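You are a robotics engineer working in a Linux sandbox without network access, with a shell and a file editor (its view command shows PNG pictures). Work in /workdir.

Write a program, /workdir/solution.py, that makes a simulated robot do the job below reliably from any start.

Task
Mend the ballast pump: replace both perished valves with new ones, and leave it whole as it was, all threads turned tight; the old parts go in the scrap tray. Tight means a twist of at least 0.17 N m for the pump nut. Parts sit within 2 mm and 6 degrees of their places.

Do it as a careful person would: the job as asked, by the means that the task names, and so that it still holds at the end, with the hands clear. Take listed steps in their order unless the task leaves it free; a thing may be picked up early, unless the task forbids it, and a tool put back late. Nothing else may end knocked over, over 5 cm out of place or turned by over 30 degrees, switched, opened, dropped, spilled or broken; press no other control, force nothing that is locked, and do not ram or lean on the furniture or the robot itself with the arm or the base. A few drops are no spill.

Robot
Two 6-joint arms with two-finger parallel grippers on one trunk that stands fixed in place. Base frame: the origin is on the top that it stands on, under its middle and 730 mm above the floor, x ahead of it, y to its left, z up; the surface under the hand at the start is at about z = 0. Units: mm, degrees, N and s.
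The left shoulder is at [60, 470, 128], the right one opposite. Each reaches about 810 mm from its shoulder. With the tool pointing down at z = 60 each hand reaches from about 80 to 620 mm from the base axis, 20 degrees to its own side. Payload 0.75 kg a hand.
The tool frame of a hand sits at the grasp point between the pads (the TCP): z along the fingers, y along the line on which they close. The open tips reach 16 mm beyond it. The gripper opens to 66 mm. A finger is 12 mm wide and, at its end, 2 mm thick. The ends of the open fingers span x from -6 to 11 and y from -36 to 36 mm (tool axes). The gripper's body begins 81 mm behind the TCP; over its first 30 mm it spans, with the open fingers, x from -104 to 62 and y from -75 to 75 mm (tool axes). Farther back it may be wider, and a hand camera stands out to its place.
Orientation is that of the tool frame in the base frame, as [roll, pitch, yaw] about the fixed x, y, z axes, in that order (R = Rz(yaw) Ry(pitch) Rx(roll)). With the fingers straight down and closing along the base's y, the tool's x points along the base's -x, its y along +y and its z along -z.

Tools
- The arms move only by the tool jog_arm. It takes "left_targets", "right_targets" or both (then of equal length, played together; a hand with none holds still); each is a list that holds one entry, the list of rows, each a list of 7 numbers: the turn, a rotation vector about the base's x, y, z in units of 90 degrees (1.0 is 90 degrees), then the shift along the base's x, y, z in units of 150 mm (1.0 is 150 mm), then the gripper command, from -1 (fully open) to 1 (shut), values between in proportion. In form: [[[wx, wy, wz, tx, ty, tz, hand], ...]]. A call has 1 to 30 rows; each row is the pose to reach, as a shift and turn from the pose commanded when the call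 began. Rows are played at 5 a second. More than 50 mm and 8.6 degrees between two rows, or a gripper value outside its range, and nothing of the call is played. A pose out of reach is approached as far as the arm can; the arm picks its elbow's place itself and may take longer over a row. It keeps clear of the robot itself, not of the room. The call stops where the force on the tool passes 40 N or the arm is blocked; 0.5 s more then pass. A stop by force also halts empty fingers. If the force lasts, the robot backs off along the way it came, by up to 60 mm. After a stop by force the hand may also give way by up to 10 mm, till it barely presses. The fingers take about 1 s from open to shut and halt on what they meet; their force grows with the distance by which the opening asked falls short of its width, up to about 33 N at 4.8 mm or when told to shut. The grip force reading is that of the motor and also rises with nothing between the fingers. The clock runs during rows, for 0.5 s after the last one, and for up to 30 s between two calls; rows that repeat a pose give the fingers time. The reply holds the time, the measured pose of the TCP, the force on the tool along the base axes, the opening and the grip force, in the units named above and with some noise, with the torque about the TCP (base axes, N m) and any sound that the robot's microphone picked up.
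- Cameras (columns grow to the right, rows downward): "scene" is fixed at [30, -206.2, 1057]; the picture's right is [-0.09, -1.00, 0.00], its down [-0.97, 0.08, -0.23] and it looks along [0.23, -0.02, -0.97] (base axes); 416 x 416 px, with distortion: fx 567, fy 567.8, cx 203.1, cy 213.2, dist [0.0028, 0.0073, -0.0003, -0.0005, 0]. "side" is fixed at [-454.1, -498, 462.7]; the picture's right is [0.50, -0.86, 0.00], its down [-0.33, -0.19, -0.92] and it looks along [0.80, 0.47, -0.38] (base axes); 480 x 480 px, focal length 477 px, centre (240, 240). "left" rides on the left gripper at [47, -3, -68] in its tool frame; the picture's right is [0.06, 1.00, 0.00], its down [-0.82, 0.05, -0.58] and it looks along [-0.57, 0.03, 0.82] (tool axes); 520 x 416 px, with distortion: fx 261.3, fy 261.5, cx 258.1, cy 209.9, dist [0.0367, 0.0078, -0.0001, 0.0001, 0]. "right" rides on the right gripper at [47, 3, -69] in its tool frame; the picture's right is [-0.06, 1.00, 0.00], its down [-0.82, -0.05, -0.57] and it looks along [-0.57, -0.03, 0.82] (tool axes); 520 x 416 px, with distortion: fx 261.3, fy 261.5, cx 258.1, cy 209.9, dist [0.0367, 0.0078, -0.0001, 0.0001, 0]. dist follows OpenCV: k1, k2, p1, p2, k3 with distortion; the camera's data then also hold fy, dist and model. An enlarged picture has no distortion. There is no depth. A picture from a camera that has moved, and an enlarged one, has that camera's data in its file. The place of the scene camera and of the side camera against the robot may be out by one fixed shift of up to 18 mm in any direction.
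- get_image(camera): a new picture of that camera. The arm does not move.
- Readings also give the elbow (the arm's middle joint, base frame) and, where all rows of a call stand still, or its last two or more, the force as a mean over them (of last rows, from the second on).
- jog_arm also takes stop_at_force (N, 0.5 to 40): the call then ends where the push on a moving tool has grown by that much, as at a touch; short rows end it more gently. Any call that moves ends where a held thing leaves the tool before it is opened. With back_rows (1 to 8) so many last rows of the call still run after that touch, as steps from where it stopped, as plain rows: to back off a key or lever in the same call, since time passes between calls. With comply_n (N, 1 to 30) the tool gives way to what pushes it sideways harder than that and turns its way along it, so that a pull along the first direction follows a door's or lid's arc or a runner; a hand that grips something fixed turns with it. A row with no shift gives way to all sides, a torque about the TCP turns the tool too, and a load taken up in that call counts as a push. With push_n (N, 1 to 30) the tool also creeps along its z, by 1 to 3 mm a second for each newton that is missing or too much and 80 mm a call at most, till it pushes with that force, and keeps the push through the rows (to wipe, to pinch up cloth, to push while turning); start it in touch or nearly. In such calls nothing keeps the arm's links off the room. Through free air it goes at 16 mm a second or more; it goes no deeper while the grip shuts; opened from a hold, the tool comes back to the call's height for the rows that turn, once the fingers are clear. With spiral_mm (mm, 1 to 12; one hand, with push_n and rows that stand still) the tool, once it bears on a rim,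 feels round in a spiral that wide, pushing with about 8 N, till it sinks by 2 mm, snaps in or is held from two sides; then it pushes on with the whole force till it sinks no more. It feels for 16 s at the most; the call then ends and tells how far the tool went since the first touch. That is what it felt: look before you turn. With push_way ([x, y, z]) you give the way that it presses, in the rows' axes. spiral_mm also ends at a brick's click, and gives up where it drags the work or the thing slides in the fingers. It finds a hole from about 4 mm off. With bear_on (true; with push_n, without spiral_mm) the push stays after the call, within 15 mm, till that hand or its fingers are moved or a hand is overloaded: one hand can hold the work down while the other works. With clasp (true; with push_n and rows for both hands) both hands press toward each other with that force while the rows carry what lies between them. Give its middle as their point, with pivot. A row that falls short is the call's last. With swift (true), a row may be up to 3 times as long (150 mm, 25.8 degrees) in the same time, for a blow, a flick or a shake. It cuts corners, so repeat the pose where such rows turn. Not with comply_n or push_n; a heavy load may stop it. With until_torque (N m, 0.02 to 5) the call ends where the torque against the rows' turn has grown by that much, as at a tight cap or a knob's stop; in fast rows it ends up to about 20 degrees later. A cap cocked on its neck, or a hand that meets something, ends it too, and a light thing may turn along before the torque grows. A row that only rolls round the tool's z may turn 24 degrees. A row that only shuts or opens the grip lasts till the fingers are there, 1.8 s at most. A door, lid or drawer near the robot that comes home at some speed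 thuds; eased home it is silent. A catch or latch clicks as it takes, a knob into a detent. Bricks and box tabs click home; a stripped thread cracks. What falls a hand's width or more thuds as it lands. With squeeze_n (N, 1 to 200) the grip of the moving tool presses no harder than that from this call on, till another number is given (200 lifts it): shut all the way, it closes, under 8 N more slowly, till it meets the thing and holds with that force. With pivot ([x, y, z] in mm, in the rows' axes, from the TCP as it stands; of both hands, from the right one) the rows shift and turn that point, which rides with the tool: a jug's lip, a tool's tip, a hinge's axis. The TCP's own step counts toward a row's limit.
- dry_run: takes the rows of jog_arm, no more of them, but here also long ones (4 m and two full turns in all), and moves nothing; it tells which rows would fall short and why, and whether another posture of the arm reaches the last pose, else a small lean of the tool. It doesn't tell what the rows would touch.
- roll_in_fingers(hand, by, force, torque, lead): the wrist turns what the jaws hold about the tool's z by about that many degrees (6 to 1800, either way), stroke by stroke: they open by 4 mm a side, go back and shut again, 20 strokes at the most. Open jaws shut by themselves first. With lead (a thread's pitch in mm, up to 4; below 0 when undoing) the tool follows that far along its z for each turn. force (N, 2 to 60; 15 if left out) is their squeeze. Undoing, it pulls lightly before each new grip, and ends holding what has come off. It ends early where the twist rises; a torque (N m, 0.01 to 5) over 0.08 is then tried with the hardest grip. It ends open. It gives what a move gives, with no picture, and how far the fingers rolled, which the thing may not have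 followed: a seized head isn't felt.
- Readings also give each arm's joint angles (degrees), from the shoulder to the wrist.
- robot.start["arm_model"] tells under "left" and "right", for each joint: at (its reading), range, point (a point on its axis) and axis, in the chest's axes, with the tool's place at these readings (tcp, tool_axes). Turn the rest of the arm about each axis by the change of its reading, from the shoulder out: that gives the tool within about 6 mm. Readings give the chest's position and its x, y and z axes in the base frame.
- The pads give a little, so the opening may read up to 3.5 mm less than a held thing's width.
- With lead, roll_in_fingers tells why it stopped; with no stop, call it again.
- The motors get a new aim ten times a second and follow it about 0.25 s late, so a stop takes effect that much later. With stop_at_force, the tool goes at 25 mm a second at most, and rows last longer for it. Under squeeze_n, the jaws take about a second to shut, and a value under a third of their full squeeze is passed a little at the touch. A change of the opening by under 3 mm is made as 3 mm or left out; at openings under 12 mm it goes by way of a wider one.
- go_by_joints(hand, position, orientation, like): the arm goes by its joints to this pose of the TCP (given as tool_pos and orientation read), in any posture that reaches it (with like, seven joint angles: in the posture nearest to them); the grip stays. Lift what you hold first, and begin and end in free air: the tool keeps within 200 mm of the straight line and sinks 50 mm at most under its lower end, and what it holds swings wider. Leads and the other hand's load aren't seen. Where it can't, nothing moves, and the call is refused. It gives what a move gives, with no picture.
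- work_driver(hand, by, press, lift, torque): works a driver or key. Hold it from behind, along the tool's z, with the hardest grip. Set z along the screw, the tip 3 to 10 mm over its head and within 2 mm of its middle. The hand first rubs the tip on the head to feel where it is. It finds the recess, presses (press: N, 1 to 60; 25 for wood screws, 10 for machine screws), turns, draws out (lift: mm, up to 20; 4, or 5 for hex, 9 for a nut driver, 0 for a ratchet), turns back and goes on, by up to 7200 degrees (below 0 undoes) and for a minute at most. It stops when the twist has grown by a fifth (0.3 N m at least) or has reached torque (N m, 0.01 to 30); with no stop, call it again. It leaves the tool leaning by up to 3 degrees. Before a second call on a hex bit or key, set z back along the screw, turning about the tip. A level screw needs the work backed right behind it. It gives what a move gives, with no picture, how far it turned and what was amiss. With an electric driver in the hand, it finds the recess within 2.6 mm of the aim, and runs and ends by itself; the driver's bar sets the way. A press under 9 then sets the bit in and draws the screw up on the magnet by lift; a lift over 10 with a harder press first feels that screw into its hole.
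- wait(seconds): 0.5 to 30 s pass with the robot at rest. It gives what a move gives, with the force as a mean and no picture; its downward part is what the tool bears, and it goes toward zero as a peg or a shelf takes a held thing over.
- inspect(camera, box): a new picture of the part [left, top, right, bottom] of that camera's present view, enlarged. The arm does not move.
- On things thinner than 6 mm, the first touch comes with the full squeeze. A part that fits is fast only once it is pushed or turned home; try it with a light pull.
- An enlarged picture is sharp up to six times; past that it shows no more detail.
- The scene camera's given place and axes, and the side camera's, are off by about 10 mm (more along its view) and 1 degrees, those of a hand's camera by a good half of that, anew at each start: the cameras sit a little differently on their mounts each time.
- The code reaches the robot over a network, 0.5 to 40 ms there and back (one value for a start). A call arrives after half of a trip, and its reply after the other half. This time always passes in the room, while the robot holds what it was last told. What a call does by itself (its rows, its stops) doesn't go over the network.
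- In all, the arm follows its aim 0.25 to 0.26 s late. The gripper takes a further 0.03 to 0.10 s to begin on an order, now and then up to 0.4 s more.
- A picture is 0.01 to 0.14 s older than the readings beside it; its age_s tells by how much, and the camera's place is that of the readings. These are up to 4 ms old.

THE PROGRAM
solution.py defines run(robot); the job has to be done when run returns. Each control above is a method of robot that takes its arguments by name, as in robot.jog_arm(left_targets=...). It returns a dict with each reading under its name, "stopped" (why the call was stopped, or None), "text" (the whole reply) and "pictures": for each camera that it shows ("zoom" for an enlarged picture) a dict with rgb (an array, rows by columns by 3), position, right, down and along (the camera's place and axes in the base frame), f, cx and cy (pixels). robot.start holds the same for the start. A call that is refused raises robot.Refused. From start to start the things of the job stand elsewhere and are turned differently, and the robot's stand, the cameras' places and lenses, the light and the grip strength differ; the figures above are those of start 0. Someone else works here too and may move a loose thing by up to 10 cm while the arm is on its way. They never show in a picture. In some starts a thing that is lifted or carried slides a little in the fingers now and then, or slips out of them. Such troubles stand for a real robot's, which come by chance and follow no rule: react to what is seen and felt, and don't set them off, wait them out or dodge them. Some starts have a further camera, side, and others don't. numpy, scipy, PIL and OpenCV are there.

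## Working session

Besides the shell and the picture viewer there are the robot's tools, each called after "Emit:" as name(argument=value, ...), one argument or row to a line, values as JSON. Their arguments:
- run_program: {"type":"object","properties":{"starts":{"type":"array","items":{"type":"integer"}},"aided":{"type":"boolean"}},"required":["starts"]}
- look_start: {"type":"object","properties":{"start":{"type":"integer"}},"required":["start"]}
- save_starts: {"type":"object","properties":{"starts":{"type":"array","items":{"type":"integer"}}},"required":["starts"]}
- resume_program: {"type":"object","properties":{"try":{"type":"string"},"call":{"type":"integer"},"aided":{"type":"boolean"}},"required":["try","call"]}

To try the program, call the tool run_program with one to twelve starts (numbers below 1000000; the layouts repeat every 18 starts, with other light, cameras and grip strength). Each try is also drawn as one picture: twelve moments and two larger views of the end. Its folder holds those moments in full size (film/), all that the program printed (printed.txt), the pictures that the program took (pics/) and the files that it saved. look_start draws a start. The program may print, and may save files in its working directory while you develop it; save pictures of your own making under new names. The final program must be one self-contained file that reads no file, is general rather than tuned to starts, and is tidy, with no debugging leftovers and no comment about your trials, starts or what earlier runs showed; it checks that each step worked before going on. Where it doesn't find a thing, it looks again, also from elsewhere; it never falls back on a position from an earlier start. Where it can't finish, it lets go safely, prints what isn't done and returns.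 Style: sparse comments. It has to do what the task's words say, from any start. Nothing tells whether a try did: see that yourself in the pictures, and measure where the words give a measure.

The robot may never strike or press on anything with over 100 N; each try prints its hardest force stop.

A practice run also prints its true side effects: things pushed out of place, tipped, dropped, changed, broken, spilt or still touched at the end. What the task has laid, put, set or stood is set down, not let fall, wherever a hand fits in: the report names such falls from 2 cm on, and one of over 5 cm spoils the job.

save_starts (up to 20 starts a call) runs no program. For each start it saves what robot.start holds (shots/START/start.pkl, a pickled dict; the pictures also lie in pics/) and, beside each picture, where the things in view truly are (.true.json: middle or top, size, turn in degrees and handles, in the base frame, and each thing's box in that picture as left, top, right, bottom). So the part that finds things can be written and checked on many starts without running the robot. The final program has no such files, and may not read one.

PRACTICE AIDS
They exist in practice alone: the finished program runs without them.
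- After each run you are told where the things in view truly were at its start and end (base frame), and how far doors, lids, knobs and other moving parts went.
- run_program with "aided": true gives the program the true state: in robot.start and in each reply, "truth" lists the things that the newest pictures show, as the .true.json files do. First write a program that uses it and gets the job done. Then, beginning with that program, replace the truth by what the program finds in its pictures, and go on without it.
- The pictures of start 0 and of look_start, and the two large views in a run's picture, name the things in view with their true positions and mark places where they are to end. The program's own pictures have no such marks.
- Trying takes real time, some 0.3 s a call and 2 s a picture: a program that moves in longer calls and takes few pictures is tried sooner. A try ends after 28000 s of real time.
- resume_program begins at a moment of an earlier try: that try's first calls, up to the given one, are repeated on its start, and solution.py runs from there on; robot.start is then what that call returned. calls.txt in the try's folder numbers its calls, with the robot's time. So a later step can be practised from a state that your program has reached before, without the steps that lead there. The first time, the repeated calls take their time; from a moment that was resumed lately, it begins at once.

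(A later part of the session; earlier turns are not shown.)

```bash
cd /workdir && ls && cat mk.sh && wc -l src/*.py && cat src/a_head.py src/b_arm.py src/c_solids.py
```

```text
dev
mk.sh
mont.py
old
pics
runs
shots
solution.py
src
start0
#!/bin/bash
# mk.sh [extra python lines...] : dev build ; mk.sh final : final build
cd /workdir
if [ "$1" = final ]; then cat src/*.py > solution.py; else { cat src/*.py dev/wrap.py; for a in "$@"; do if [ -f "$a" ]; then cat "$a"; else echo "$a"; fi; done; } > solution.py; fi
python3 -c "import ast;ast.parse(open('solution.py').read())"
  100 src/a_head.py
  150 src/b_arm.py
  142 src/c_solids.py
  317 src/d_sight.py
  120 src/e_room.py
  443 src/f_job.py
 1272 total
"""Mend the ballast pump with the right arm.

The hand camera is fitted to shape models of the fingers, the pump and its parts; every
grip and every placing is aimed by these fits and checked afterwards.
Units: mm, N and, unless a name says degrees, radians. Poses are 4 x 4 matrices.
"""
import cv2
import numpy as np
from scipy.spatial.transform import Rotation

DEG = np.pi / 180


class Trouble(Exception):
    """A step did not work."""


# ---------------------------------------------------------------- geometry

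def unit(v):
    return v / np.maximum(np.linalg.norm(v, axis=-1, keepdims=True), 1e-12)


def pose(shift=(0, 0, 0), turn=(0, 0, 0)):
    T = np.eye(4)
    T[:3, :3] = cv2.Rodrigues(np.array(turn, float))[0]
    T[:3, 3] = shift
    return T


def flat(x, y, z=0.0, yaw=0.0):
    return pose((x, y, z), (0, 0, yaw))


def inverse(T):
    out = np.eye(4)
    out[:3, :3] = T[:3, :3].T
    out[:3, 3] = -T[:3, :3].T @ T[:3, 3]
    return out


def carry(T, points):
    return np.asarray(points, float) @ T[:3, :3].T + T[:3, 3]


def turn_of(R):
    return Rotation.from_matrix(R[:3, :3]).as_rotvec()


def six(T):
    return np.r_[T[:3, 3], turn_of(T)]


def gap(A, B):
    """Shift and turn from pose A to pose B, in the axes that both are given in."""
    return np.r_[B[:3, 3] - A[:3, 3], turn_of(B[:3, :3] @ A[:3, :3].T)]


def nudged(T, step):
    out = pose(T[:3, 3] + step[:3], step[3:])
    out[:3, :3] = out[:3, :3] @ T[:3, :3]
    return out


def shifted(T, x=0.0, y=0.0, z=0.0):
    return pose((x, y, z)) @ T


def yaw_of(T):
    return np.arctan2(T[1, 0], T[0, 0])


def tilt_of(T):
    return np.arccos(np.clip(abs(T[2, 2]), 0, 1))


def wrap(angle, period=2 * np.pi):
    return (angle + period / 2) % period - period / 2


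def downward(x, y, z, yaw):
    """Tool pose with the fingers down; yaw is the heading of the camera's side of the hand."""
    return flat(x, y, z, yaw) @ np.diag([1.0, -1, -1, 1])


def spread(mm, degrees):
    return np.r_[np.broadcast_to(mm, 3), np.broadcast_to(degrees, 3) * DEG]


def lattice(*axes):
    return np.stack(np.meshgrid(*axes, indexing="ij"), -1).reshape(-1, len(axes)).astype(float)


def best_first(scored):
    return sorted(scored, key=lambda item: -item[0])


def linearised(function, x):
    value = function(x)
    return value, np.stack([function(x + d) - value for d in np.eye(len(x)) * 1e-5], 1) / 1e-5


# ---------------------------------------------------------------- the arm

JOINTS = [0, 1, 3, 4, 5, 6]
FRICTION = np.array([0.12, 0.95, 0.28, 0.04, 0.08, 0.08]) * DEG
LEAN = pose((-0.57, 0.31, 0), (-0.19 * DEG, -0.26 * DEG, 0))
OPEN = 66.0


class Arm:
    """One arm, moved along straight lines with the joints' friction allowed for."""

    def __init__(self, robot, side):
        self.robot, self.side = robot, side
        model = robot.start["arm_model"][side]
        axes = np.array(robot.start["chest axes"], float).T
        chest = pose(robot.start["chest position"], turn_of(axes))
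        self.points = carry(chest, np.array(model["point"])[JOINTS])
        self.axes = unit(np.array(model["axis"], float)[JOINTS]) @ chest[:3, :3].T
        self.rest = np.array(model["at"], float)[JOINTS] * DEG
        self.limits = np.array(model["range"], float)[JOINTS] * DEG
        self.tool = chest @ pose(model["tcp"], turn_of(np.array(model["tool_axes"], float).T))
        self.offsets = np.zeros(6)
        self.opening = OPEN
        self.read(robot.start)
        self.aim = self.solve(downward(*self.pose[:3, 3], yaw_of(self.pose)) @ LEAN, self.q)
        self.sag = self.q - self.aim

    def chain(self, q):
        T, columns = np.eye(4), []
        for point, axis, angle in zip(self.points, self.axes, q - self.rest):
            columns.append((carry(T, point), T[:3, :3] @ axis))
            link = pose(turn=axis * angle)
            link[:3, 3] = point - link[:3, :3] @ point
            T = T @ link
        T = T @ self.tool
        points, axes = map(np.array, zip(*columns))
        return T, np.c_[np.cross(axes, T[:3, 3] - points), axes].T

    def solve(self, T, q):
        for _ in range(30):
            now, slope = self.chain(q)
            step = np.linalg.lstsq(slope, gap(now, T), rcond=None)[0]
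            q = q + step * min(1, 0.4 / max(abs(step).max(), 1e-9))
            if abs(step).max() < 1e-5:
                return q
        raise Trouble("a pose is out of reach")

    def read(self, reply):
        def value(name):
            return np.array(reply[f"{self.side}_{name}"], float)

        q = value("joint angles")[JOINTS] * DEG
        told = pose(value("tool_pos"), Rotation.from_euler("xyz", value("orientation"), degrees=True).as_rotvec())
        now, slope = self.chain(q)
        weight = 1 / spread(0.08, 0.05)
        rows = np.vstack([slope * weight[:, None], np.eye(6) / (0.05 * DEG)])
        self.q = q + np.linalg.lstsq(rows, np.r_[gap(now, told) * weight, np.zeros(6)], rcond=None)[0]
        self.force, self.moment = value("wrist_force"), value("moment")
        self.width, self.squeeze = float(value("width")), float(value("gripper_force"))
        self.reply = reply

    @property
    def pose(self):
        return self.chain(self.q + self.offsets)[0]

    def line(self, target, step, start=None):
        """Joint angles along the straight way to target; the wrist rolls the way that its range allows."""
        q = self.q + self.offsets if start is None else start
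        start = self.chain(q)[0]
        heading = [np.arctan2(*(T[:2, 3] - self.points[0, :2])[::-1]) for T in (start, target)]
        swing = wrap(heading[1] - heading[0])
        sense = np.sign(self.chain(q)[1][5, 5])
        roll = wrap(q[5] + sense * (yaw_of(target) - yaw_of(start) - swing)) - q[5]
        spin = sense * roll + swing
        rest = gap(nudged(start, np.r_[0, 0, 0, 0, 0, spin]), target)
        n = int(max(1, np.ceil(np.linalg.norm(rest[:3]) / step),
                    np.ceil((abs(spin) + np.linalg.norm(rest[3:])) / (7 * DEG))))
        way = []
        for share in np.arange(1, n + 1) / n:
            q = self.solve(nudged(nudged(start, np.r_[0, 0, 0, 0, 0, spin * share]), rest * share), q)
            way.append(q)
        return way

    def reaches(self, target, margin=6 * DEG):
        try:
            q = self.line(target, 80)[-1] - self.offsets
        except Trouble:
            return False
        return bool(((q > self.limits[:, 0] + margin) & (q < self.limits[:, 1] - margin)).all())

    def play(self, way, hold=2, free=True, **options):
        """Follow joint angles; each joint is led by its friction in the direction that it moves."""
        aim, last, sense, aims = self.aim, self.q, np.zeros(6), []
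        for q in way:
            q = np.clip(q - self.offsets, self.limits[:, 0] + 2 * DEG, self.limits[:, 1] - 2 * DEG)
            moves = abs(q - last) > 0.03 * DEG
            sense, last = np.where(moves, np.sign(q - last), sense), np.where(moves, q, last)
            aim = np.where(moves, q - self.sag + sense * FRICTION, aim)
            aims.append(aim)
        before = self.q
        stopped = self.jog(aims + aims[-1:] * hold, **options)
        if free and hold and not stopped:
            lag = self.q - self.aim
            slid = (self.q - before) * sense > 0.15 * DEG
            self.sag = np.where(slid, lag + sense * FRICTION, np.clip(self.sag, lag - FRICTION, lag + FRICTION))
        return stopped

    def jog(self, aims, **options):
        origin, *poses = [self.chain(aim)[0] @ inverse(LEAN) for aim in (self.aim, *aims)]
        steps, grip = [gap(origin, T) for T in poses], 1 - 2 * self.opening / OPEN
        rows = [[*map(float, step[3:] / (90 * DEG)), *map(float, step[:3] / 150), grip] for step in steps]
        self.read(self.robot.jog_arm(**{f"{self.side}_targets": [rows]}, **options))
        stopped = self.reply["stopped"]
        self.aim = self.solve(self.chain(self.q)[0] @ LEAN, self.q) if stopped else aims[-1]
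        return stopped

    def move(self, *targets, step=30.0, hold=2, **options):
        way = []
        for target in targets:
            way += self.line(target, step, way[-1] if way else None)
        while way:
            part, way = way[:26], way[26:]
            stopped = self.play(part, 0 if way else hold, **options)
            if stopped:
                return stopped
        return None

    def settle(self, target, within=0.5, tries=6):
        """Move in free air until the tool is within so many mm sideways."""
        for _ in range(tries):
            miss = gap(self.pose, target)
            if (np.hypot(*miss[:2]) < within and abs(miss[2]) < 2.5 * within
                    and np.linalg.norm(miss[3:]) < max(within, 0.5) * DEG):
                return True
            if self.move(target):
                return False
        return False

    def roll(self, angle, step=22 * DEG, **options):
        """Turn the last joint alone, to this angle."""
        change = np.r_[np.zeros(5), angle - self.q[5]]
        n = int(np.ceil(abs(change[5]) / step))
        return self.jog([self.aim + change * min(k + 1, n) / n for k in range(n + 1)], **options)

    def grip(self, opening, **options):
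        self.opening = float(np.clip(opening, 0, OPEN))
        self.jog([self.aim] * 3, **options)
        return self.width


# ---------------------------------------------------------------- solids

class Solid:
    """A box, or a cylinder along its own z, that is painted in one colour."""

    def __init__(self, paint, half, at, round_=False, traced=True):
        self.paint, self.half, self.at, self.round, self.traced = paint, half, at, round_, traced

    def depth(self, eye, rays):
        """How far along each ray the solid begins."""
        eye, rays = carry(inverse(self.at), eye), rays @ self.at[:3, :3]
        rays = np.where(abs(rays) < 1e-9, 1e-9, rays)
        a, b = (-self.half - eye) / rays, (self.half - eye) / rays
        near, far = np.minimum(a, b), np.maximum(a, b)
        if self.round:
            qa = (rays[:, :2] ** 2).sum(1)
            qb = rays[:, :2] @ eye[:2]
            disc = qb ** 2 - qa * (eye[:2] @ eye[:2] - self.half[0] ** 2)
            root = np.sqrt(np.maximum(disc, 0))
            enter = np.where(disc > 0, np.maximum(near[:, 2], (-qb - root) / qa), np.inf)
            leave = np.minimum(far[:, 2], (-qb + root) / qa)
        else:
            enter, leave = near.max(1), far.min(1)
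        return np.where((enter <= leave) & (enter > 0), enter, np.inf)

    def distance(self, points):
        """Signed distance of points from the surface."""
        points = carry(inverse(self.at), points)
        beyond = abs(points) - self.half
        if self.round:
            beyond = np.stack([np.hypot(points[..., 0], points[..., 1]) - self.half[0], beyond[..., 2]], -1)
        return np.linalg.norm(np.maximum(beyond, 0), axis=-1) + np.minimum(beyond.max(-1), 0)

    def outline(self, eye, step):
        """Points, tangents and outward normals of the outline seen from eye."""
        eye = carry(inverse(self.at), eye)
        points, tangents = self.rims(eye, step) if self.round else self.edges(eye, step)
        normals = unit(np.cross(tangents, points - eye))
        normals *= np.sign((normals * points).sum(1))[:, None]
        return carry(self.at, points), tangents @ self.at[:3, :3].T, normals @ self.at[:3, :3].T

    def edges(self, eye, step):
        """The level edges of a box, short of its rounded corners."""
        points, tangents = [np.zeros((0, 3))], [np.zeros((0, 3))]
        for k in (0, 1):
            reach = self.half[k] - 3
            n = int(min(2 * reach / step, 40))
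            for side, end in ((1, 1), (1, -1), (-1, 1), (-1, -1)):
                if n > 0 and (side * eye[1 - k] > self.half[1 - k]) != (end * eye[2] > self.half[2]):
                    p = np.tile(self.half * (side, side, end), (n, 1))
                    p[:, k] = ((np.arange(n) + 0.5) * 2 / n - 1) * reach
                    points.append(p)
                    tangents.append(np.tile(np.eye(3)[k], (n, 1)))
        return np.vstack(points), np.vstack(tangents)

    def rims(self, eye, step):
        radius, _, height = self.half
        n = int(np.clip(2 * np.pi * radius / step, 16, 48))
        angle = np.arange(n) * 2 * np.pi / n
        out = np.c_[np.cos(angle), np.sin(angle), np.zeros(n)]
        points, tangents = [], []
        for end in (1, -1):
            keep = (out @ eye > radius) != (end * eye[2] > height)
            points.append(out[keep] * radius + (0, 0, end * height))
            tangents.append(np.cross([0, 0, 1], out[keep]))
        off = np.hypot(*eye[:2])
        n = int(min(2 * height * off / np.linalg.norm(eye) / step, 20))
        if n and off > radius:
            z = ((np.arange(n) + 0.5) * 2 / n - 1) * height
            for side in (1, -1):
                a = np.arctan2(eye[1], eye[0]) + side * np.arccos(radius / off)
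                points.append(np.c_[np.full(n, np.cos(a) * radius), np.full(n, np.sin(a) * radius), z])
                tangents.append(np.tile([0.0, 0, 1], (n, 1)))
        return np.vstack(points), np.vstack(tangents)


def block(paint, x, y, z, at=np.eye(4), **more):
    low, high = np.array([x, y, z], float).T
    return Solid(paint, (high - low) / 2, at @ pose((high + low) / 2), **more)


def rod(paint, x, y, radius, z, **more):
    return block(paint, (x - radius, x + radius), (y - radius, y + radius), z, round_=True, **more)


def moved(shape, T):
    return [Solid(s.paint, s.half, T @ s.at, s.round, s.traced) for s in shape]


def cast(solids, eye, rays):
    """Index of the solid that each ray meets first (-1: none)."""
    depths = [solid.depth(eye, rays.reshape(-1, 3)) for solid in solids]
    return (np.argmin([np.full(rays[..., 0].size, 1e9), *depths], 0) - 1).reshape(rays.shape[:-1])


def distance(solids, points):
    return np.min([solid.distance(points) for solid in solids], 0)


def corners(shape):
    return np.vstack([carry(solid.at, lattice(*[(-h, h) for h in solid.half])) for solid in shape])


# Log brightness, log red/green and log blue/green, each against the mat's.
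PAINTS = {
    "mat": (0, 0, 0), "wood": (-0.17, 0.33, -0.14), "black": (-1.0, 0.18, 0.1), "hole": (-1.9, 0.15, 0.1),
    "green": (-0.73, -0.58, -0.2), "white": (0.21, 0.18, 0.1), "steel": (0, 0.15, 0.15),
    "brass": (-0.2, 0.26, -0.22), "orange": (-0.5, 0.92, -0.5), "red": (-0.44, 0.9, 0.07),
    "brown": (-1.0, 0.41, -0.04),
}

ALONG_X = pose(turn=(0, np.pi / 2, 0))
STUDS, SOCKETS = (-45.0, 45.0), (-17.0, 17.0)
STUD_TOP, BODY_TOP = 101.0, 45.0


def holes(places, radius, z):
    return [rod("hole", 0, y, radius, (z - 0.1, z + 0.05)) for y in places]


def valve(paint):
    return [rod(paint, 0, 0, 7.9, (0, 15.6)), block(paint, (-2, 2), (-3.2, 3.2), (15.6, 23), traced=False)]


# The pump's frame lies on the bench between the studs, with x toward the motor.
PUMP = [block("wood", (-34.3, 81.2), (-65.7, 65.7), (0, 8.8)),
        block("black", (-22.5, 22.5), (-55.5, 55.5), (8.8, 42), traced=False),
        block("black", (-23, 23), (-56, 56), (42, BODY_TOP)),
        rod("steel", 0, 0, 16, (20, 72), at=pose((0, 0, 26)) @ ALONG_X, traced=False),
        *[rod("steel", 0, y, 3, (BODY_TOP, STUD_TOP), traced=False) for y in STUDS]]
PLATE = [block("green", (-21, 21), (-55, 55), (0, 14)), *holes(SOCKETS, 5, 14), *holes(STUDS, 3.5, 14)]
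HEAD = [block("white", (-21, 21), (-55, 55), (0, 22)), *holes(STUDS, 3.5, 22),
        *[rod("brass", 0, y, 4, (-39, -21), at=pose((0, 0, 11)) @ ALONG_X, traced=False) for y in SOCKETS]]
BAR = [block("steel", (-10, 10), (-55, 55), (0, 9))]
NUT = [rod("brass", 0, 0, 12, (1.2, 12.2))]
TRAY = [block("red", (-55, 55), (-42.5, 42.5), (0, 4)),
        *[block("red", (x - 3, x + 3), (-42.5, 42.5), (4, 22)) for x in (-52, 52)],
        *[block("red", (-55, 55), (y - 3, y + 3), (4, 22)) for y in (-39.5, 39.5)]]
ROBOT = [rod("black", 0, 0, 55, (0, 60)), rod("black", 0, 0, 42, (0, 220)),
         rod("black", 60, -470, 130, (0, 25)), rod("black", 60, -470, 90, (0, 260))]
```

```bash
cd /workdir && cat src/d_sight.py src/e_room.py
```

```text
# ---------------------------------------------------------------- pictures

def tint(rgb):
    r, g, b = np.moveaxis(np.log(rgb + 6.0), -1, 0)
    return np.stack([(r + g + b) / 3, r - g, b - g], -1)


def mat_tint(pictures):
    """The commonest greenish tint."""
    tints = np.vstack([tint(picture.soft[::4, ::4]).reshape(-1, 3) for picture in pictures])
    tints = tints[(tints[:, 1] + tints[:, 2] < -0.12) & (tints[:, 0] > 3.8)]
    if len(tints) < 100:
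        raise Trouble("the mat is not in view")
    centre = np.median(tints, 0)
    for width in (0.15, 0.08, 0.04):
        weight = np.exp(-((tints - centre)[:, 1:] ** 2).sum(1) / width ** 2)
        centre = weight @ tints / weight.sum()
    return centre


def resemblance(tints, paint):
    """From 0 to 1: how like the paint these tints are."""
    mean = np.array(PAINTS[paint])
    width = np.r_[0.7, 0.05 + 0.2 * abs(mean[1:])]
    return np.exp(-(((tints - mean) / width) ** 2).sum(-1) / 2)


def colour_step(inside, outside):
    """Weights that turn the change of tint across an edge into 1, and the weight of any brightness step."""
    if {inside, outside} == {"steel", "white"}:
        return np.zeros(3), 3.0
    change = np.subtract(PAINTS[outside], PAINTS[inside])
    weighted = change * (0.15, 1, 1)
    return weighted / (weighted @ change), 0.0


class Picture:
    def __init__(self, data):
        self.soft = cv2.GaussianBlur(np.asarray(data["rgb"], np.float32), (0, 0), 0.6)
        self.size = np.array(self.soft.shape[1::-1])
        self.focal = np.array([data["f"], data.get("fy", data["f"])], float)
        self.centre = np.array([data["cx"], data["cy"]], float)
        self.k = np.asarray(data.get("dist", np.zeros(5)), float)[:2]
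        self.camera = pose(data["position"], turn_of(np.c_[data["right"], data["down"], data["along"]]))
        self.mat = np.zeros(3)
        self.wedges = []

    @property
    def eye(self):
        return self.camera[:3, 3]

    def pixels(self, points):
        points = carry(inverse(self.camera), points)
        x = points[..., :2] / np.maximum(points[..., 2:], 1e-3)
        r2 = np.minimum((x ** 2).sum(-1, keepdims=True), 9)
        return x * (1 + self.k[0] * r2 + self.k[1] * r2 ** 2) * self.focal + self.centre

    def rays(self, pixels):
        x = bent = (np.asarray(pixels, float) - self.centre) / self.focal
        for _ in range(4):
            r2 = (x ** 2).sum(-1, keepdims=True)
            x = bent / (1 + self.k[0] * r2 + self.k[1] * r2 ** 2)
        return unit(np.concatenate([x, np.ones_like(x[..., :1])], -1)) @ self.camera[:3, :3].T

    def ground(self, pixels, z):
        """Where the pixels' rays come down to height z."""
        rays = self.rays(pixels)
        return self.eye + rays * (z - self.eye[2]) / np.minimum(rays[..., 2:], -0.05)

    def colours(self, pixels):
        at = np.clip(pixels - 0.5, -1, 2000).astype(np.float32).reshape(len(pixels), -1, 2)
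        found = cv2.remap(self.soft, at[..., 0], at[..., 1], cv2.INTER_LINEAR, borderMode=cv2.BORDER_REPLICATE)
        return found.reshape(*pixels.shape[:-1], 3)

    def tints(self, pixels):
        return tint(self.colours(pixels)) - self.mat

    def clear(self, pixels, margin=4.0):
        """Which pixels lie inside the picture and off the fingers."""
        ok = ((pixels > margin) & (pixels < self.size - margin)).all(-1)
        rays = self.rays(np.clip(pixels, 0, self.size)) @ self.camera[:3, :3]
        for planes in self.wedges:
            ok &= (rays @ planes.T).max(-1) > margin / self.focal[0]
        return ok


class Trace:
    """The visible outline of a shape in a picture, with the colour step expected across it."""

    def __init__(self, picture, shape, T, others):
        solids, found = moved(shape, T), []
        for k, solid in enumerate(solids):
            if solid.traced:
                step = 4 * np.linalg.norm(solid.at[:3, 3] - picture.eye) / picture.focal[0]
                p, t, n = solid.outline(picture.eye, step)
                found.append([p, t, n, np.full(len(p), k)])
        p, t, n, owner = map(np.concatenate, zip(*found))
        at = picture.pixels(p)
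        along = unit(picture.pixels(p + 0.1 * t) - at)
        normal = np.c_[along[:, 1], -along[:, 0]]
        normal *= np.sign(((picture.pixels(p + 0.1 * n) - at) * normal).sum(1))[:, None]
        keep = picture.clear(at)
        p, at, normal, owner = p[keep], at[keep], normal[keep], owner[keep]

        solids += list(others)
        probes = at[:, None] + np.array([-3, -1.2, 1.2, 3])[:, None] * normal[:, None]
        met = cast(solids, picture.eye, picture.rays(probes))
        seen = np.array([solid.paint for solid in solids] + ["mat"])[met]
        keep = ((met[:, 1] == owner) & (seen[:, 0] == seen[:, 1]) & (seen[:, 2] == seen[:, 3])
                & (seen[:, 1] != seen[:, 2]))
        self.points, self.at, self.normal = carry(inverse(T), p[keep]), at[keep], normal[keep]
        steps = [colour_step(*sides) for sides in seen[keep, 1:3]]
        self.step = np.array([step[0] for step in steps]).reshape(-1, 3)
        self.loose = np.array([step[1] for step in steps])

    def response(self, change):
        """How well changes of tint (one row per outline point) match the expected step."""
        return np.einsum("nkc,nc->nk", change, self.step) + self.loose[:, None] * abs(change[..., 0])

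    def slide(self, picture, reach):
        """The shift in the picture, within reach pixels, that best lays the outline on edges."""
        shifts = lattice(*[np.arange(-reach, reach + 0.1, 1.0 if reach < 15 else 2.0)] * 2)
        at, side = self.at[:, None] + shifts, 2.5 * self.normal[:, None]
        score = np.clip(self.response(picture.tints(at + side) - picture.tints(at - side)), 0, 0.7).mean(0)
        return shifts[np.argmax(score - 0.02 * (shifts ** 2).sum(1) / reach ** 2)]

    def offsets(self, picture, reach):
        """Distance along each normal to the edge found there, and the strength of that edge."""
        steps = np.arange(-2 * reach - 6, 2 * reach + 7) / 2
        colours = picture.colours(self.at[:, None] + steps[:, None] * self.normal[:, None])
        tints = tint(colours)
        response = self.response(tints[:, 9:-3] - tints[:, 3:-9])
        best = np.argmax(np.minimum(response, 0.8 + 0.2 * response) * (1 - 0.4 * (steps[6:-6] / reach) ** 2), 1)
        rows = np.arange(len(best))
        strength = np.where((best > 0) & (best < 4 * reach), response[rows, best], 0)
        window = colours[rows[:, None], best[:, None] + np.arange(2, 11)]
        span = window[:, -1] - window[:, 0]
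        share = np.einsum("nkc,nc->nk", window - window[:, :1], span) / ((span ** 2).sum(1)[:, None] + 1)
        return steps[best + 6] + 2.25 - np.clip(share, 0, 1).sum(1) / 2, strength


class Fit:
    """The pose of a shape that lays its outline on the picture's edges.

    slack is the uncertainty of guess along and about the shape's own axes; count is the
    number of outline points that found their edge, and share their part of all."""

    def __init__(self, picture, shape, guess, slack, others=(), reach=8):
        self.pose, self.share, self.count = guess, 0.0, 0
        self.guess, self.prior = guess, np.diag(1 / slack ** 2)
        for span in (reach, 6, 4, 3, 3) if reach > 6 else (reach, 3, 3):
            trace = self.trace = Trace(picture, shape, self.pose, others)
            if len(trace.at) < 8:
                return
            if span > 6:
                offsets = trace.normal @ trace.slide(picture, reach)
                self.settle(picture, offsets, np.ones(len(offsets)), 3 + abs(offsets).max(), stiff=True)
            else:
                offsets, strength = trace.offsets(picture, span)
                weight = np.clip((strength - 0.12) / 0.4, 0, 1)
                miss = self.settle(picture, offsets, weight, max(span / 4, 0.6))
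        self.good = (weight > 0.1) & (abs(miss) < 1.0)
        self.share, self.count = self.good.mean(), int(self.good.sum())

    def settle(self, picture, offsets, weight, width, stiff=False):
        trace = self.trace
        aim = (trace.at * trace.normal).sum(1) + offsets
        noise = 0.35 * np.sqrt(1 + len(aim) / 30)
        prior = self.prior + (np.diag(1 / spread(1e3, 1.0) ** 2) if stiff else 0)

        def misses(step):
            points = carry(self.pose @ pose(step[:3], step[3:]), trace.points)
            return (picture.pixels(points) * trace.normal).sum(1) - aim

        for scale in (3, 3, 1, 1, 1, 1):
            miss, slope = linearised(misses, np.zeros(6))
            w = weight / (1 + (miss / (scale * width)) ** 2) ** 2 / noise ** 2
            pull = (slope.T * w) @ miss + prior @ six(inverse(self.guess) @ self.pose)
            step = -np.linalg.solve((slope.T * w) @ slope + prior, pull)
            self.pose = self.pose @ pose(step[:3], step[3:])
        return misses(np.zeros(6))


def likeness(picture, shape, T, others=(), reach=0.0):
    """How well the colours agree with the shape at T, shifted by up to reach mm; and that shifted pose."""
    solids = moved(shape, T)
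    box = picture.pixels(corners(solids))
    low, high = np.clip([box.min(0), box.max(0)], 0, picture.size)
    margin = 2 + 0.12 * (high - low).max()
    pixels = lattice(*np.linspace(low - margin, high + margin, 26).T)
    pixels = pixels[picture.clear(pixels)]
    met = cast(solids + list(others), picture.eye, picture.rays(pixels))
    own = (met >= 0) & (met < len(solids))
    if own.sum() < 25:
        return 0.0, T
    middle = solids[0].at[:3, 3]
    moves = lattice(*[np.linspace(-reach, reach, 11 if reach else 1)] * 2, [0])
    tints = picture.tints(pixels[:, None] + picture.pixels(middle + moves) - picture.pixels(middle))
    paints = np.array([solid.paint for solid in solids])[met[own]]
    names, counts = np.unique(paints[paints != "hole"], return_counts=True)
    inside = [resemblance(tints[own][paints == name], name).mean(0) for name in names]
    score = np.average(inside, 0, np.sqrt(counts))
    if (met < 0).any():
        score -= resemblance(tints[met < 0], solids[0].paint).mean(0)
    return score.max(), shifted(T, *moves[score.argmax()])


def sightings(picture, shape, rests, others=()):
    """Poses in which the shape may stand in the picture, each with its likeness.

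    rests are the poses to try, at the origin; they are moved to each patch of the shape's main colour."""
    main = shape[0]
    pixels = lattice(*[np.arange(n) + 0.5 for n in picture.size[::-1]])[:, ::-1].reshape(*picture.size[::-1], 2)
    tints = picture.tints(pixels)
    mask = (resemblance(tints, main.paint) > 0.3) & picture.clear(pixels, 1)
    mask = cv2.morphologyEx(mask.astype(np.uint8), cv2.MORPH_OPEN, np.ones((2, 2)))
    _, labels, stats, centres = cv2.connectedComponentsWithStats(mask)
    size = np.ptp(corners(shape), axis=0)
    found = []
    for label in range(1, len(stats)):
        middle = picture.ground(centres[label] + 0.5, (rests[0] @ main.at)[2, 3])
        scale = picture.focal[0] / np.linalg.norm(middle - picture.eye)
        if not (0.15 < stats[label, 4] / (size[0] * size[1] * scale ** 2) < 5 and in_reach(middle)):
            continue
        patch = (labels == label).astype(np.uint8)
        border = cv2.dilate(patch, np.ones((13, 13))) > cv2.dilate(patch, np.ones((5, 5)))
        if not others and resemblance(tints[border], "mat").mean() < 0.15:
            continue
        poses = [shifted(rest, *(middle - (rest @ main.at)[:3, 3])[:2]) for rest in rests]
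        found.append(max((likeness(picture, shape, T, others, 0.25 * size.max()) for T in poses), key=lambda s: s[0]))
    return found


def ridge_turn(picture, T):
    """How far the duckbill of the valve at T is turned from the y axis, in an enlarged picture."""
    wedge = np.array([(x * half, y * 3.2, z) for half, z in ((3.2, 16.5), (0.65, 23))
                      for x, y in ((1, 1), (-1, 1), (-1, -1), (1, -1))])
    edges = np.array([pair for k in range(4) for pair in ((k, (k + 1) % 4), (k + 4, (k + 1) % 4 + 4), (k, k + 4))])
    scale = picture.focal[0] / np.linalg.norm(picture.eye - T[:3, 3])
    shifts = lattice(*[np.linspace(-0.5, 0.5, 9) * scale] * 2)
    turns, scores = np.arange(-90, 90, 1.5) * DEG, []
    for turn in turns:
        start, end = picture.pixels(carry(T @ flat(0, 0, 0, turn), wedge))[edges.T]
        at = start[:, None] + np.linspace(0.1, 0.9, 12)[:, None] * (end - start)[:, None]
        at = (at[:, :, None] + shifts).reshape(len(edges), -1, 2)
        side = 2 * unit(end - start)[:, None, ::-1] * (1, -1)
        step = (picture.tints(at + side) - picture.tints(at - side))[..., 0].reshape(len(edges), 12, -1)
        scores.append((np.linalg.norm(end - start, axis=1) @ np.sqrt(abs(step.mean(1)))).max())
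    return turns[np.argmax(scores)]


def in_reach(point):
    return -90 < point[0] < 520 and -480 < point[1] < 160


# ---------------------------------------------------------------- the hand

def finger_edges(width):
    """For each finger, the corners of its outline as the hand camera sees it, in tool axes."""
    y = width / 2 - 0.12
    points = np.array([(15.5, y + 17.9, -20), (8.3, y + 1.8, 16), (8.3, y, 16), (-1.6, y, 16), (-19.8, y + 5.1, -34)])
    return [points * (1, -1, 1), points]


def finger_wedges(mount, width):
    wedges = []
    for points in finger_edges(width):
        seen = carry(inverse(mount), points)
        planes = unit(np.cross(seen[:-1], seen[1:]))
        wedges.append(planes * -np.sign(planes @ seen.mean(0))[:, None])
    return wedges


def hull(opening):
    """Points on the underside of the hand, in tool axes."""
    levels = [(16, (-2, 9), 2), (6, (-6, 11), 6.5), (-6, (-10, 2, 13), 12), (-20, (-15, 0, 16), 18),
              (-40, (-22, 0, 20), 27), (-60, (-25, 0, 23), 35)]
    finger = np.vstack([lattice(xs, opening / 2 + np.array([1.6 - z / 10, out]), [z]) for z, xs, out in levels])
    body = lattice(np.linspace(-104, 62, 14), np.linspace(-75, 75, 13), [-81])
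    return np.vstack([finger, finger * (1, -1, 1), body, lattice((35, 60), (-18, 0, 24), [-60])])


def fit_mount(pictures, width, nominal):
    """The hand camera's pose on the tool, from the outline of the fingers in its pictures."""
    def outline(error):
        pictures[0].camera = nudged(nominal, error)
        points, normals = [], []
        for sign, edge in zip((-1, 1), finger_edges(width)):
            for k, n in ((0, 30), (2, 8), (3, 30)):
                share = np.linspace(0.06, 0.94, n)[:, None] + np.array([0, 0.01])[:, None, None]
                at, ahead = pictures[0].pixels(edge[k] + share * (edge[k + 1] - edge[k]))
                points.append(at)
                normals.append(unit(ahead - at)[:, ::-1] * (-sign, sign))
        return np.vstack(points), np.vstack(normals)

    slack, error = spread(6, 0.5), np.zeros(6)
    for reach in (45, 30, 16, 8, 4, 2, 2):
        at, normal = outline(error)
        steps = np.arange(-2 * reach - 6, 2 * reach + 7) / 2
        across = at[:, None] + steps[:, None] * normal[:, None]
        grey = np.median([picture.colours(across).mean(-1) for picture in pictures], 0)
        rise = np.log(grey[:, 10:-2] + 8) - np.log(grey[:, 2:-10] + 8)
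        best = rise.argmax(1)
        window = np.take_along_axis(grey, best[:, None] + np.arange(1, 12), 1)
        share = (window - window[:, :1]) / np.maximum(window[:, -1:] - window[:, :1], 1)
        edge = at + normal * (steps[best + 6] + 2.75 - np.clip(share, 0, 1).sum(1) / 2)[:, None]
        ok = (rise.max(1) > 0.3) & ((edge > 5) & (edge < pictures[0].size - 5)).all(1)
        for scale in (2.0, 1.0, 0.4, 0.2):
            miss, slope = linearised(lambda e: ((outline(e)[0] - edge) * normal).sum(1)[ok], error)
            w = 4 / (1 + (miss / (scale * reach)) ** 2) ** 2
            error = error - np.linalg.solve((slope.T * w) @ slope + np.diag(slack ** -2.0),
                                            (slope.T * w) @ miss + error / slack ** 2)
    if (abs(miss) < 0.8).sum() < 0.5 * len(at):
        raise Trouble("the fingers are not seen clearly")
    return nudged(nominal, error)


class Eye:
    """The hand camera; its pictures are placed by the arm's joint angles."""

    def __init__(self, robot, arm):
        self.robot, self.arm = robot, arm
        self.mount = inverse(arm.pose) @ Picture(robot.start["pictures"][arm.side]).camera
        self.mat = np.zeros(3)

    def look(self, box=None):
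        side = self.arm.side
        if box is None:
            picture = Picture(self.robot.get_image(camera=side)["pictures"][side])
        else:
            picture = Picture(self.robot.inspect(camera=side, box=box)["pictures"]["zoom"])
        picture.q, picture.width = self.arm.q, self.arm.width
        return self.register(picture)

    def register(self, picture):
        picture.camera = self.arm.chain(picture.q + self.arm.offsets)[0] @ self.mount
        picture.wedges, picture.mat = finger_wedges(self.mount, picture.width), self.mat
        return picture

    def calibrate(self, views, guess):
        """Find the joints' offsets, and the pose of a thing on the bench, from views of that thing.

        A view holds the joint angles and the thing's pose in the camera's axes."""
        def misses(x):
            rows = [x[:6] / (np.array([1, 0.5, 0.5, 2, 2, 3]) * DEG)]
            for q, seen in views:
                found = self.arm.chain(q + x[:6])[0] @ self.mount @ seen
                noise = spread(0.6, 0.15) * max(1, np.linalg.norm(seen[:3, 3]) / 280) ** 2
                rows.append(six(inverse(found) @ flat(x[6], x[7], 0, x[8])) / noise)
            return np.concatenate(rows)

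        x = np.r_[self.arm.offsets, guess[:2, 3], yaw_of(guess)]
        for turn in range(8):
            miss, slope = linearised(misses, x)
            weight = 1 / np.sqrt(1 + (miss / 3) ** 2 * (turn > 1))
            x = x - np.linalg.lstsq(slope * weight[:, None], miss * weight, rcond=None)[0]
        self.arm.offsets = x[:6]
        return flat(x[6], x[7], 0, x[8])


# ---------------------------------------------------------------- the bench

class Bench:
    """A map of the bare mat. Elsewhere stands something unknown, the taller the wider it is."""

    CELL = 4.0

    def __init__(self):
        axes = np.arange(-140, 560, self.CELL), np.arange(-520, 200, self.CELL)
        self.cells = lattice(*axes, [0]).reshape(*map(len, axes), 3)
        self.bare = np.zeros(self.cells.shape[:2], bool)
        self.edge = np.zeros(self.bare.shape)

    def note(self, picture, known, clear_only=False):
        """Enter what the picture shows beside the known solids."""
        rays, pixels = unit(self.cells - picture.eye), picture.pixels(self.cells)
        seen = picture.clear(pixels, 8) & (rays[..., 2] < -0.6)
        grown = [Solid(s.paint, s.half + 5, s.at, s.round) for s in known]
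        seen[seen] = cast(grown, picture.eye, rays[seen]) < 0
        mat = resemblance(picture.tints(pixels), "mat") > 0.12
        self.bare = self.bare | seen & mat if clear_only else np.where(seen, mat, self.bare)
        self.bare |= np.min([distance(known, self.cells + (0, 0, z)) for z in (5, 70)], 0) < 12
        taken = cv2.morphologyEx((~self.bare).astype(np.uint8), cv2.MORPH_OPEN, np.ones((3, 3)))
        outside, inside = (cv2.distanceTransform(mask, cv2.DIST_L2, 5) for mask in (1 - taken, taken))
        self.edge = np.clip(outside - inside, -100, 100) * self.CELL

    def sample(self, field, points):
        index = np.rint((points[..., :2] - self.cells[0, 0, :2]) / self.CELL).astype(int)
        return field[np.clip(index[..., 0], 0, len(field) - 1), np.clip(index[..., 1], 0, field.shape[1] - 1)]

    def clearance(self, points, known):
        edge = self.sample(self.edge, points)
        unknown = np.maximum(edge, 0.58 * (points[..., 2] - 25 + 1.4 * edge))
        return np.minimum(unknown, distance(known, points))

    def room_for(self, points, yaws, places, known):
        """The least clearance of the points when turned by each yaw and moved to each place."""
        least, levels = np.inf, points[:, 2].round()
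        for z in np.unique(levels):
            field = self.clearance(self.cells + (0, 0, z), known)
            turned = np.array([carry(flat(0, 0, 0, yaw), points[levels == z]) for yaw in yaws])
            least = np.minimum(least, self.sample(field, turned[:, None] + places[:, None]).min(-1))
        return least


# ---------------------------------------------------------------- the parts

PAD = 3.3


class Part:
    """A loose thing. It rests on the "bench", on the "pump" or in the "hand"; at is its pose there.

    seat is its pose on the pump, grip the height of the TCP over its base, width what the
    shut fingers read on it and entry the height of its base where it meets stud or socket."""

    def __init__(self, name, shape, seat=None, grip=0.0, width=0.0, entry=STUD_TOP, pad=PAD):
        self.name, self.shape, self.seat = name, shape, seat
        self.grip, self.width, self.entry, self.pad = grip, width, entry, pad
        self.round = shape[0].round
        self.on, self.at = "pump", seat
        self.spot = self.frame = None

    @property
    def opening(self):
        return self.width + (12 if self.round else 16)

    def grasp(self, heading):
        """The tool's pose on the part, in the part's axes."""
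        return downward(-self.pad * np.cos(heading), -self.pad * np.sin(heading), self.grip, heading)

    def footprint(self):
        box = corners(self.shape)
        return lattice(*[np.linspace(low, high, int((high - low) / 10) + 2)
                         for low, high in zip(box.min(0)[:2], box.max(0)[:2])], [6])
```

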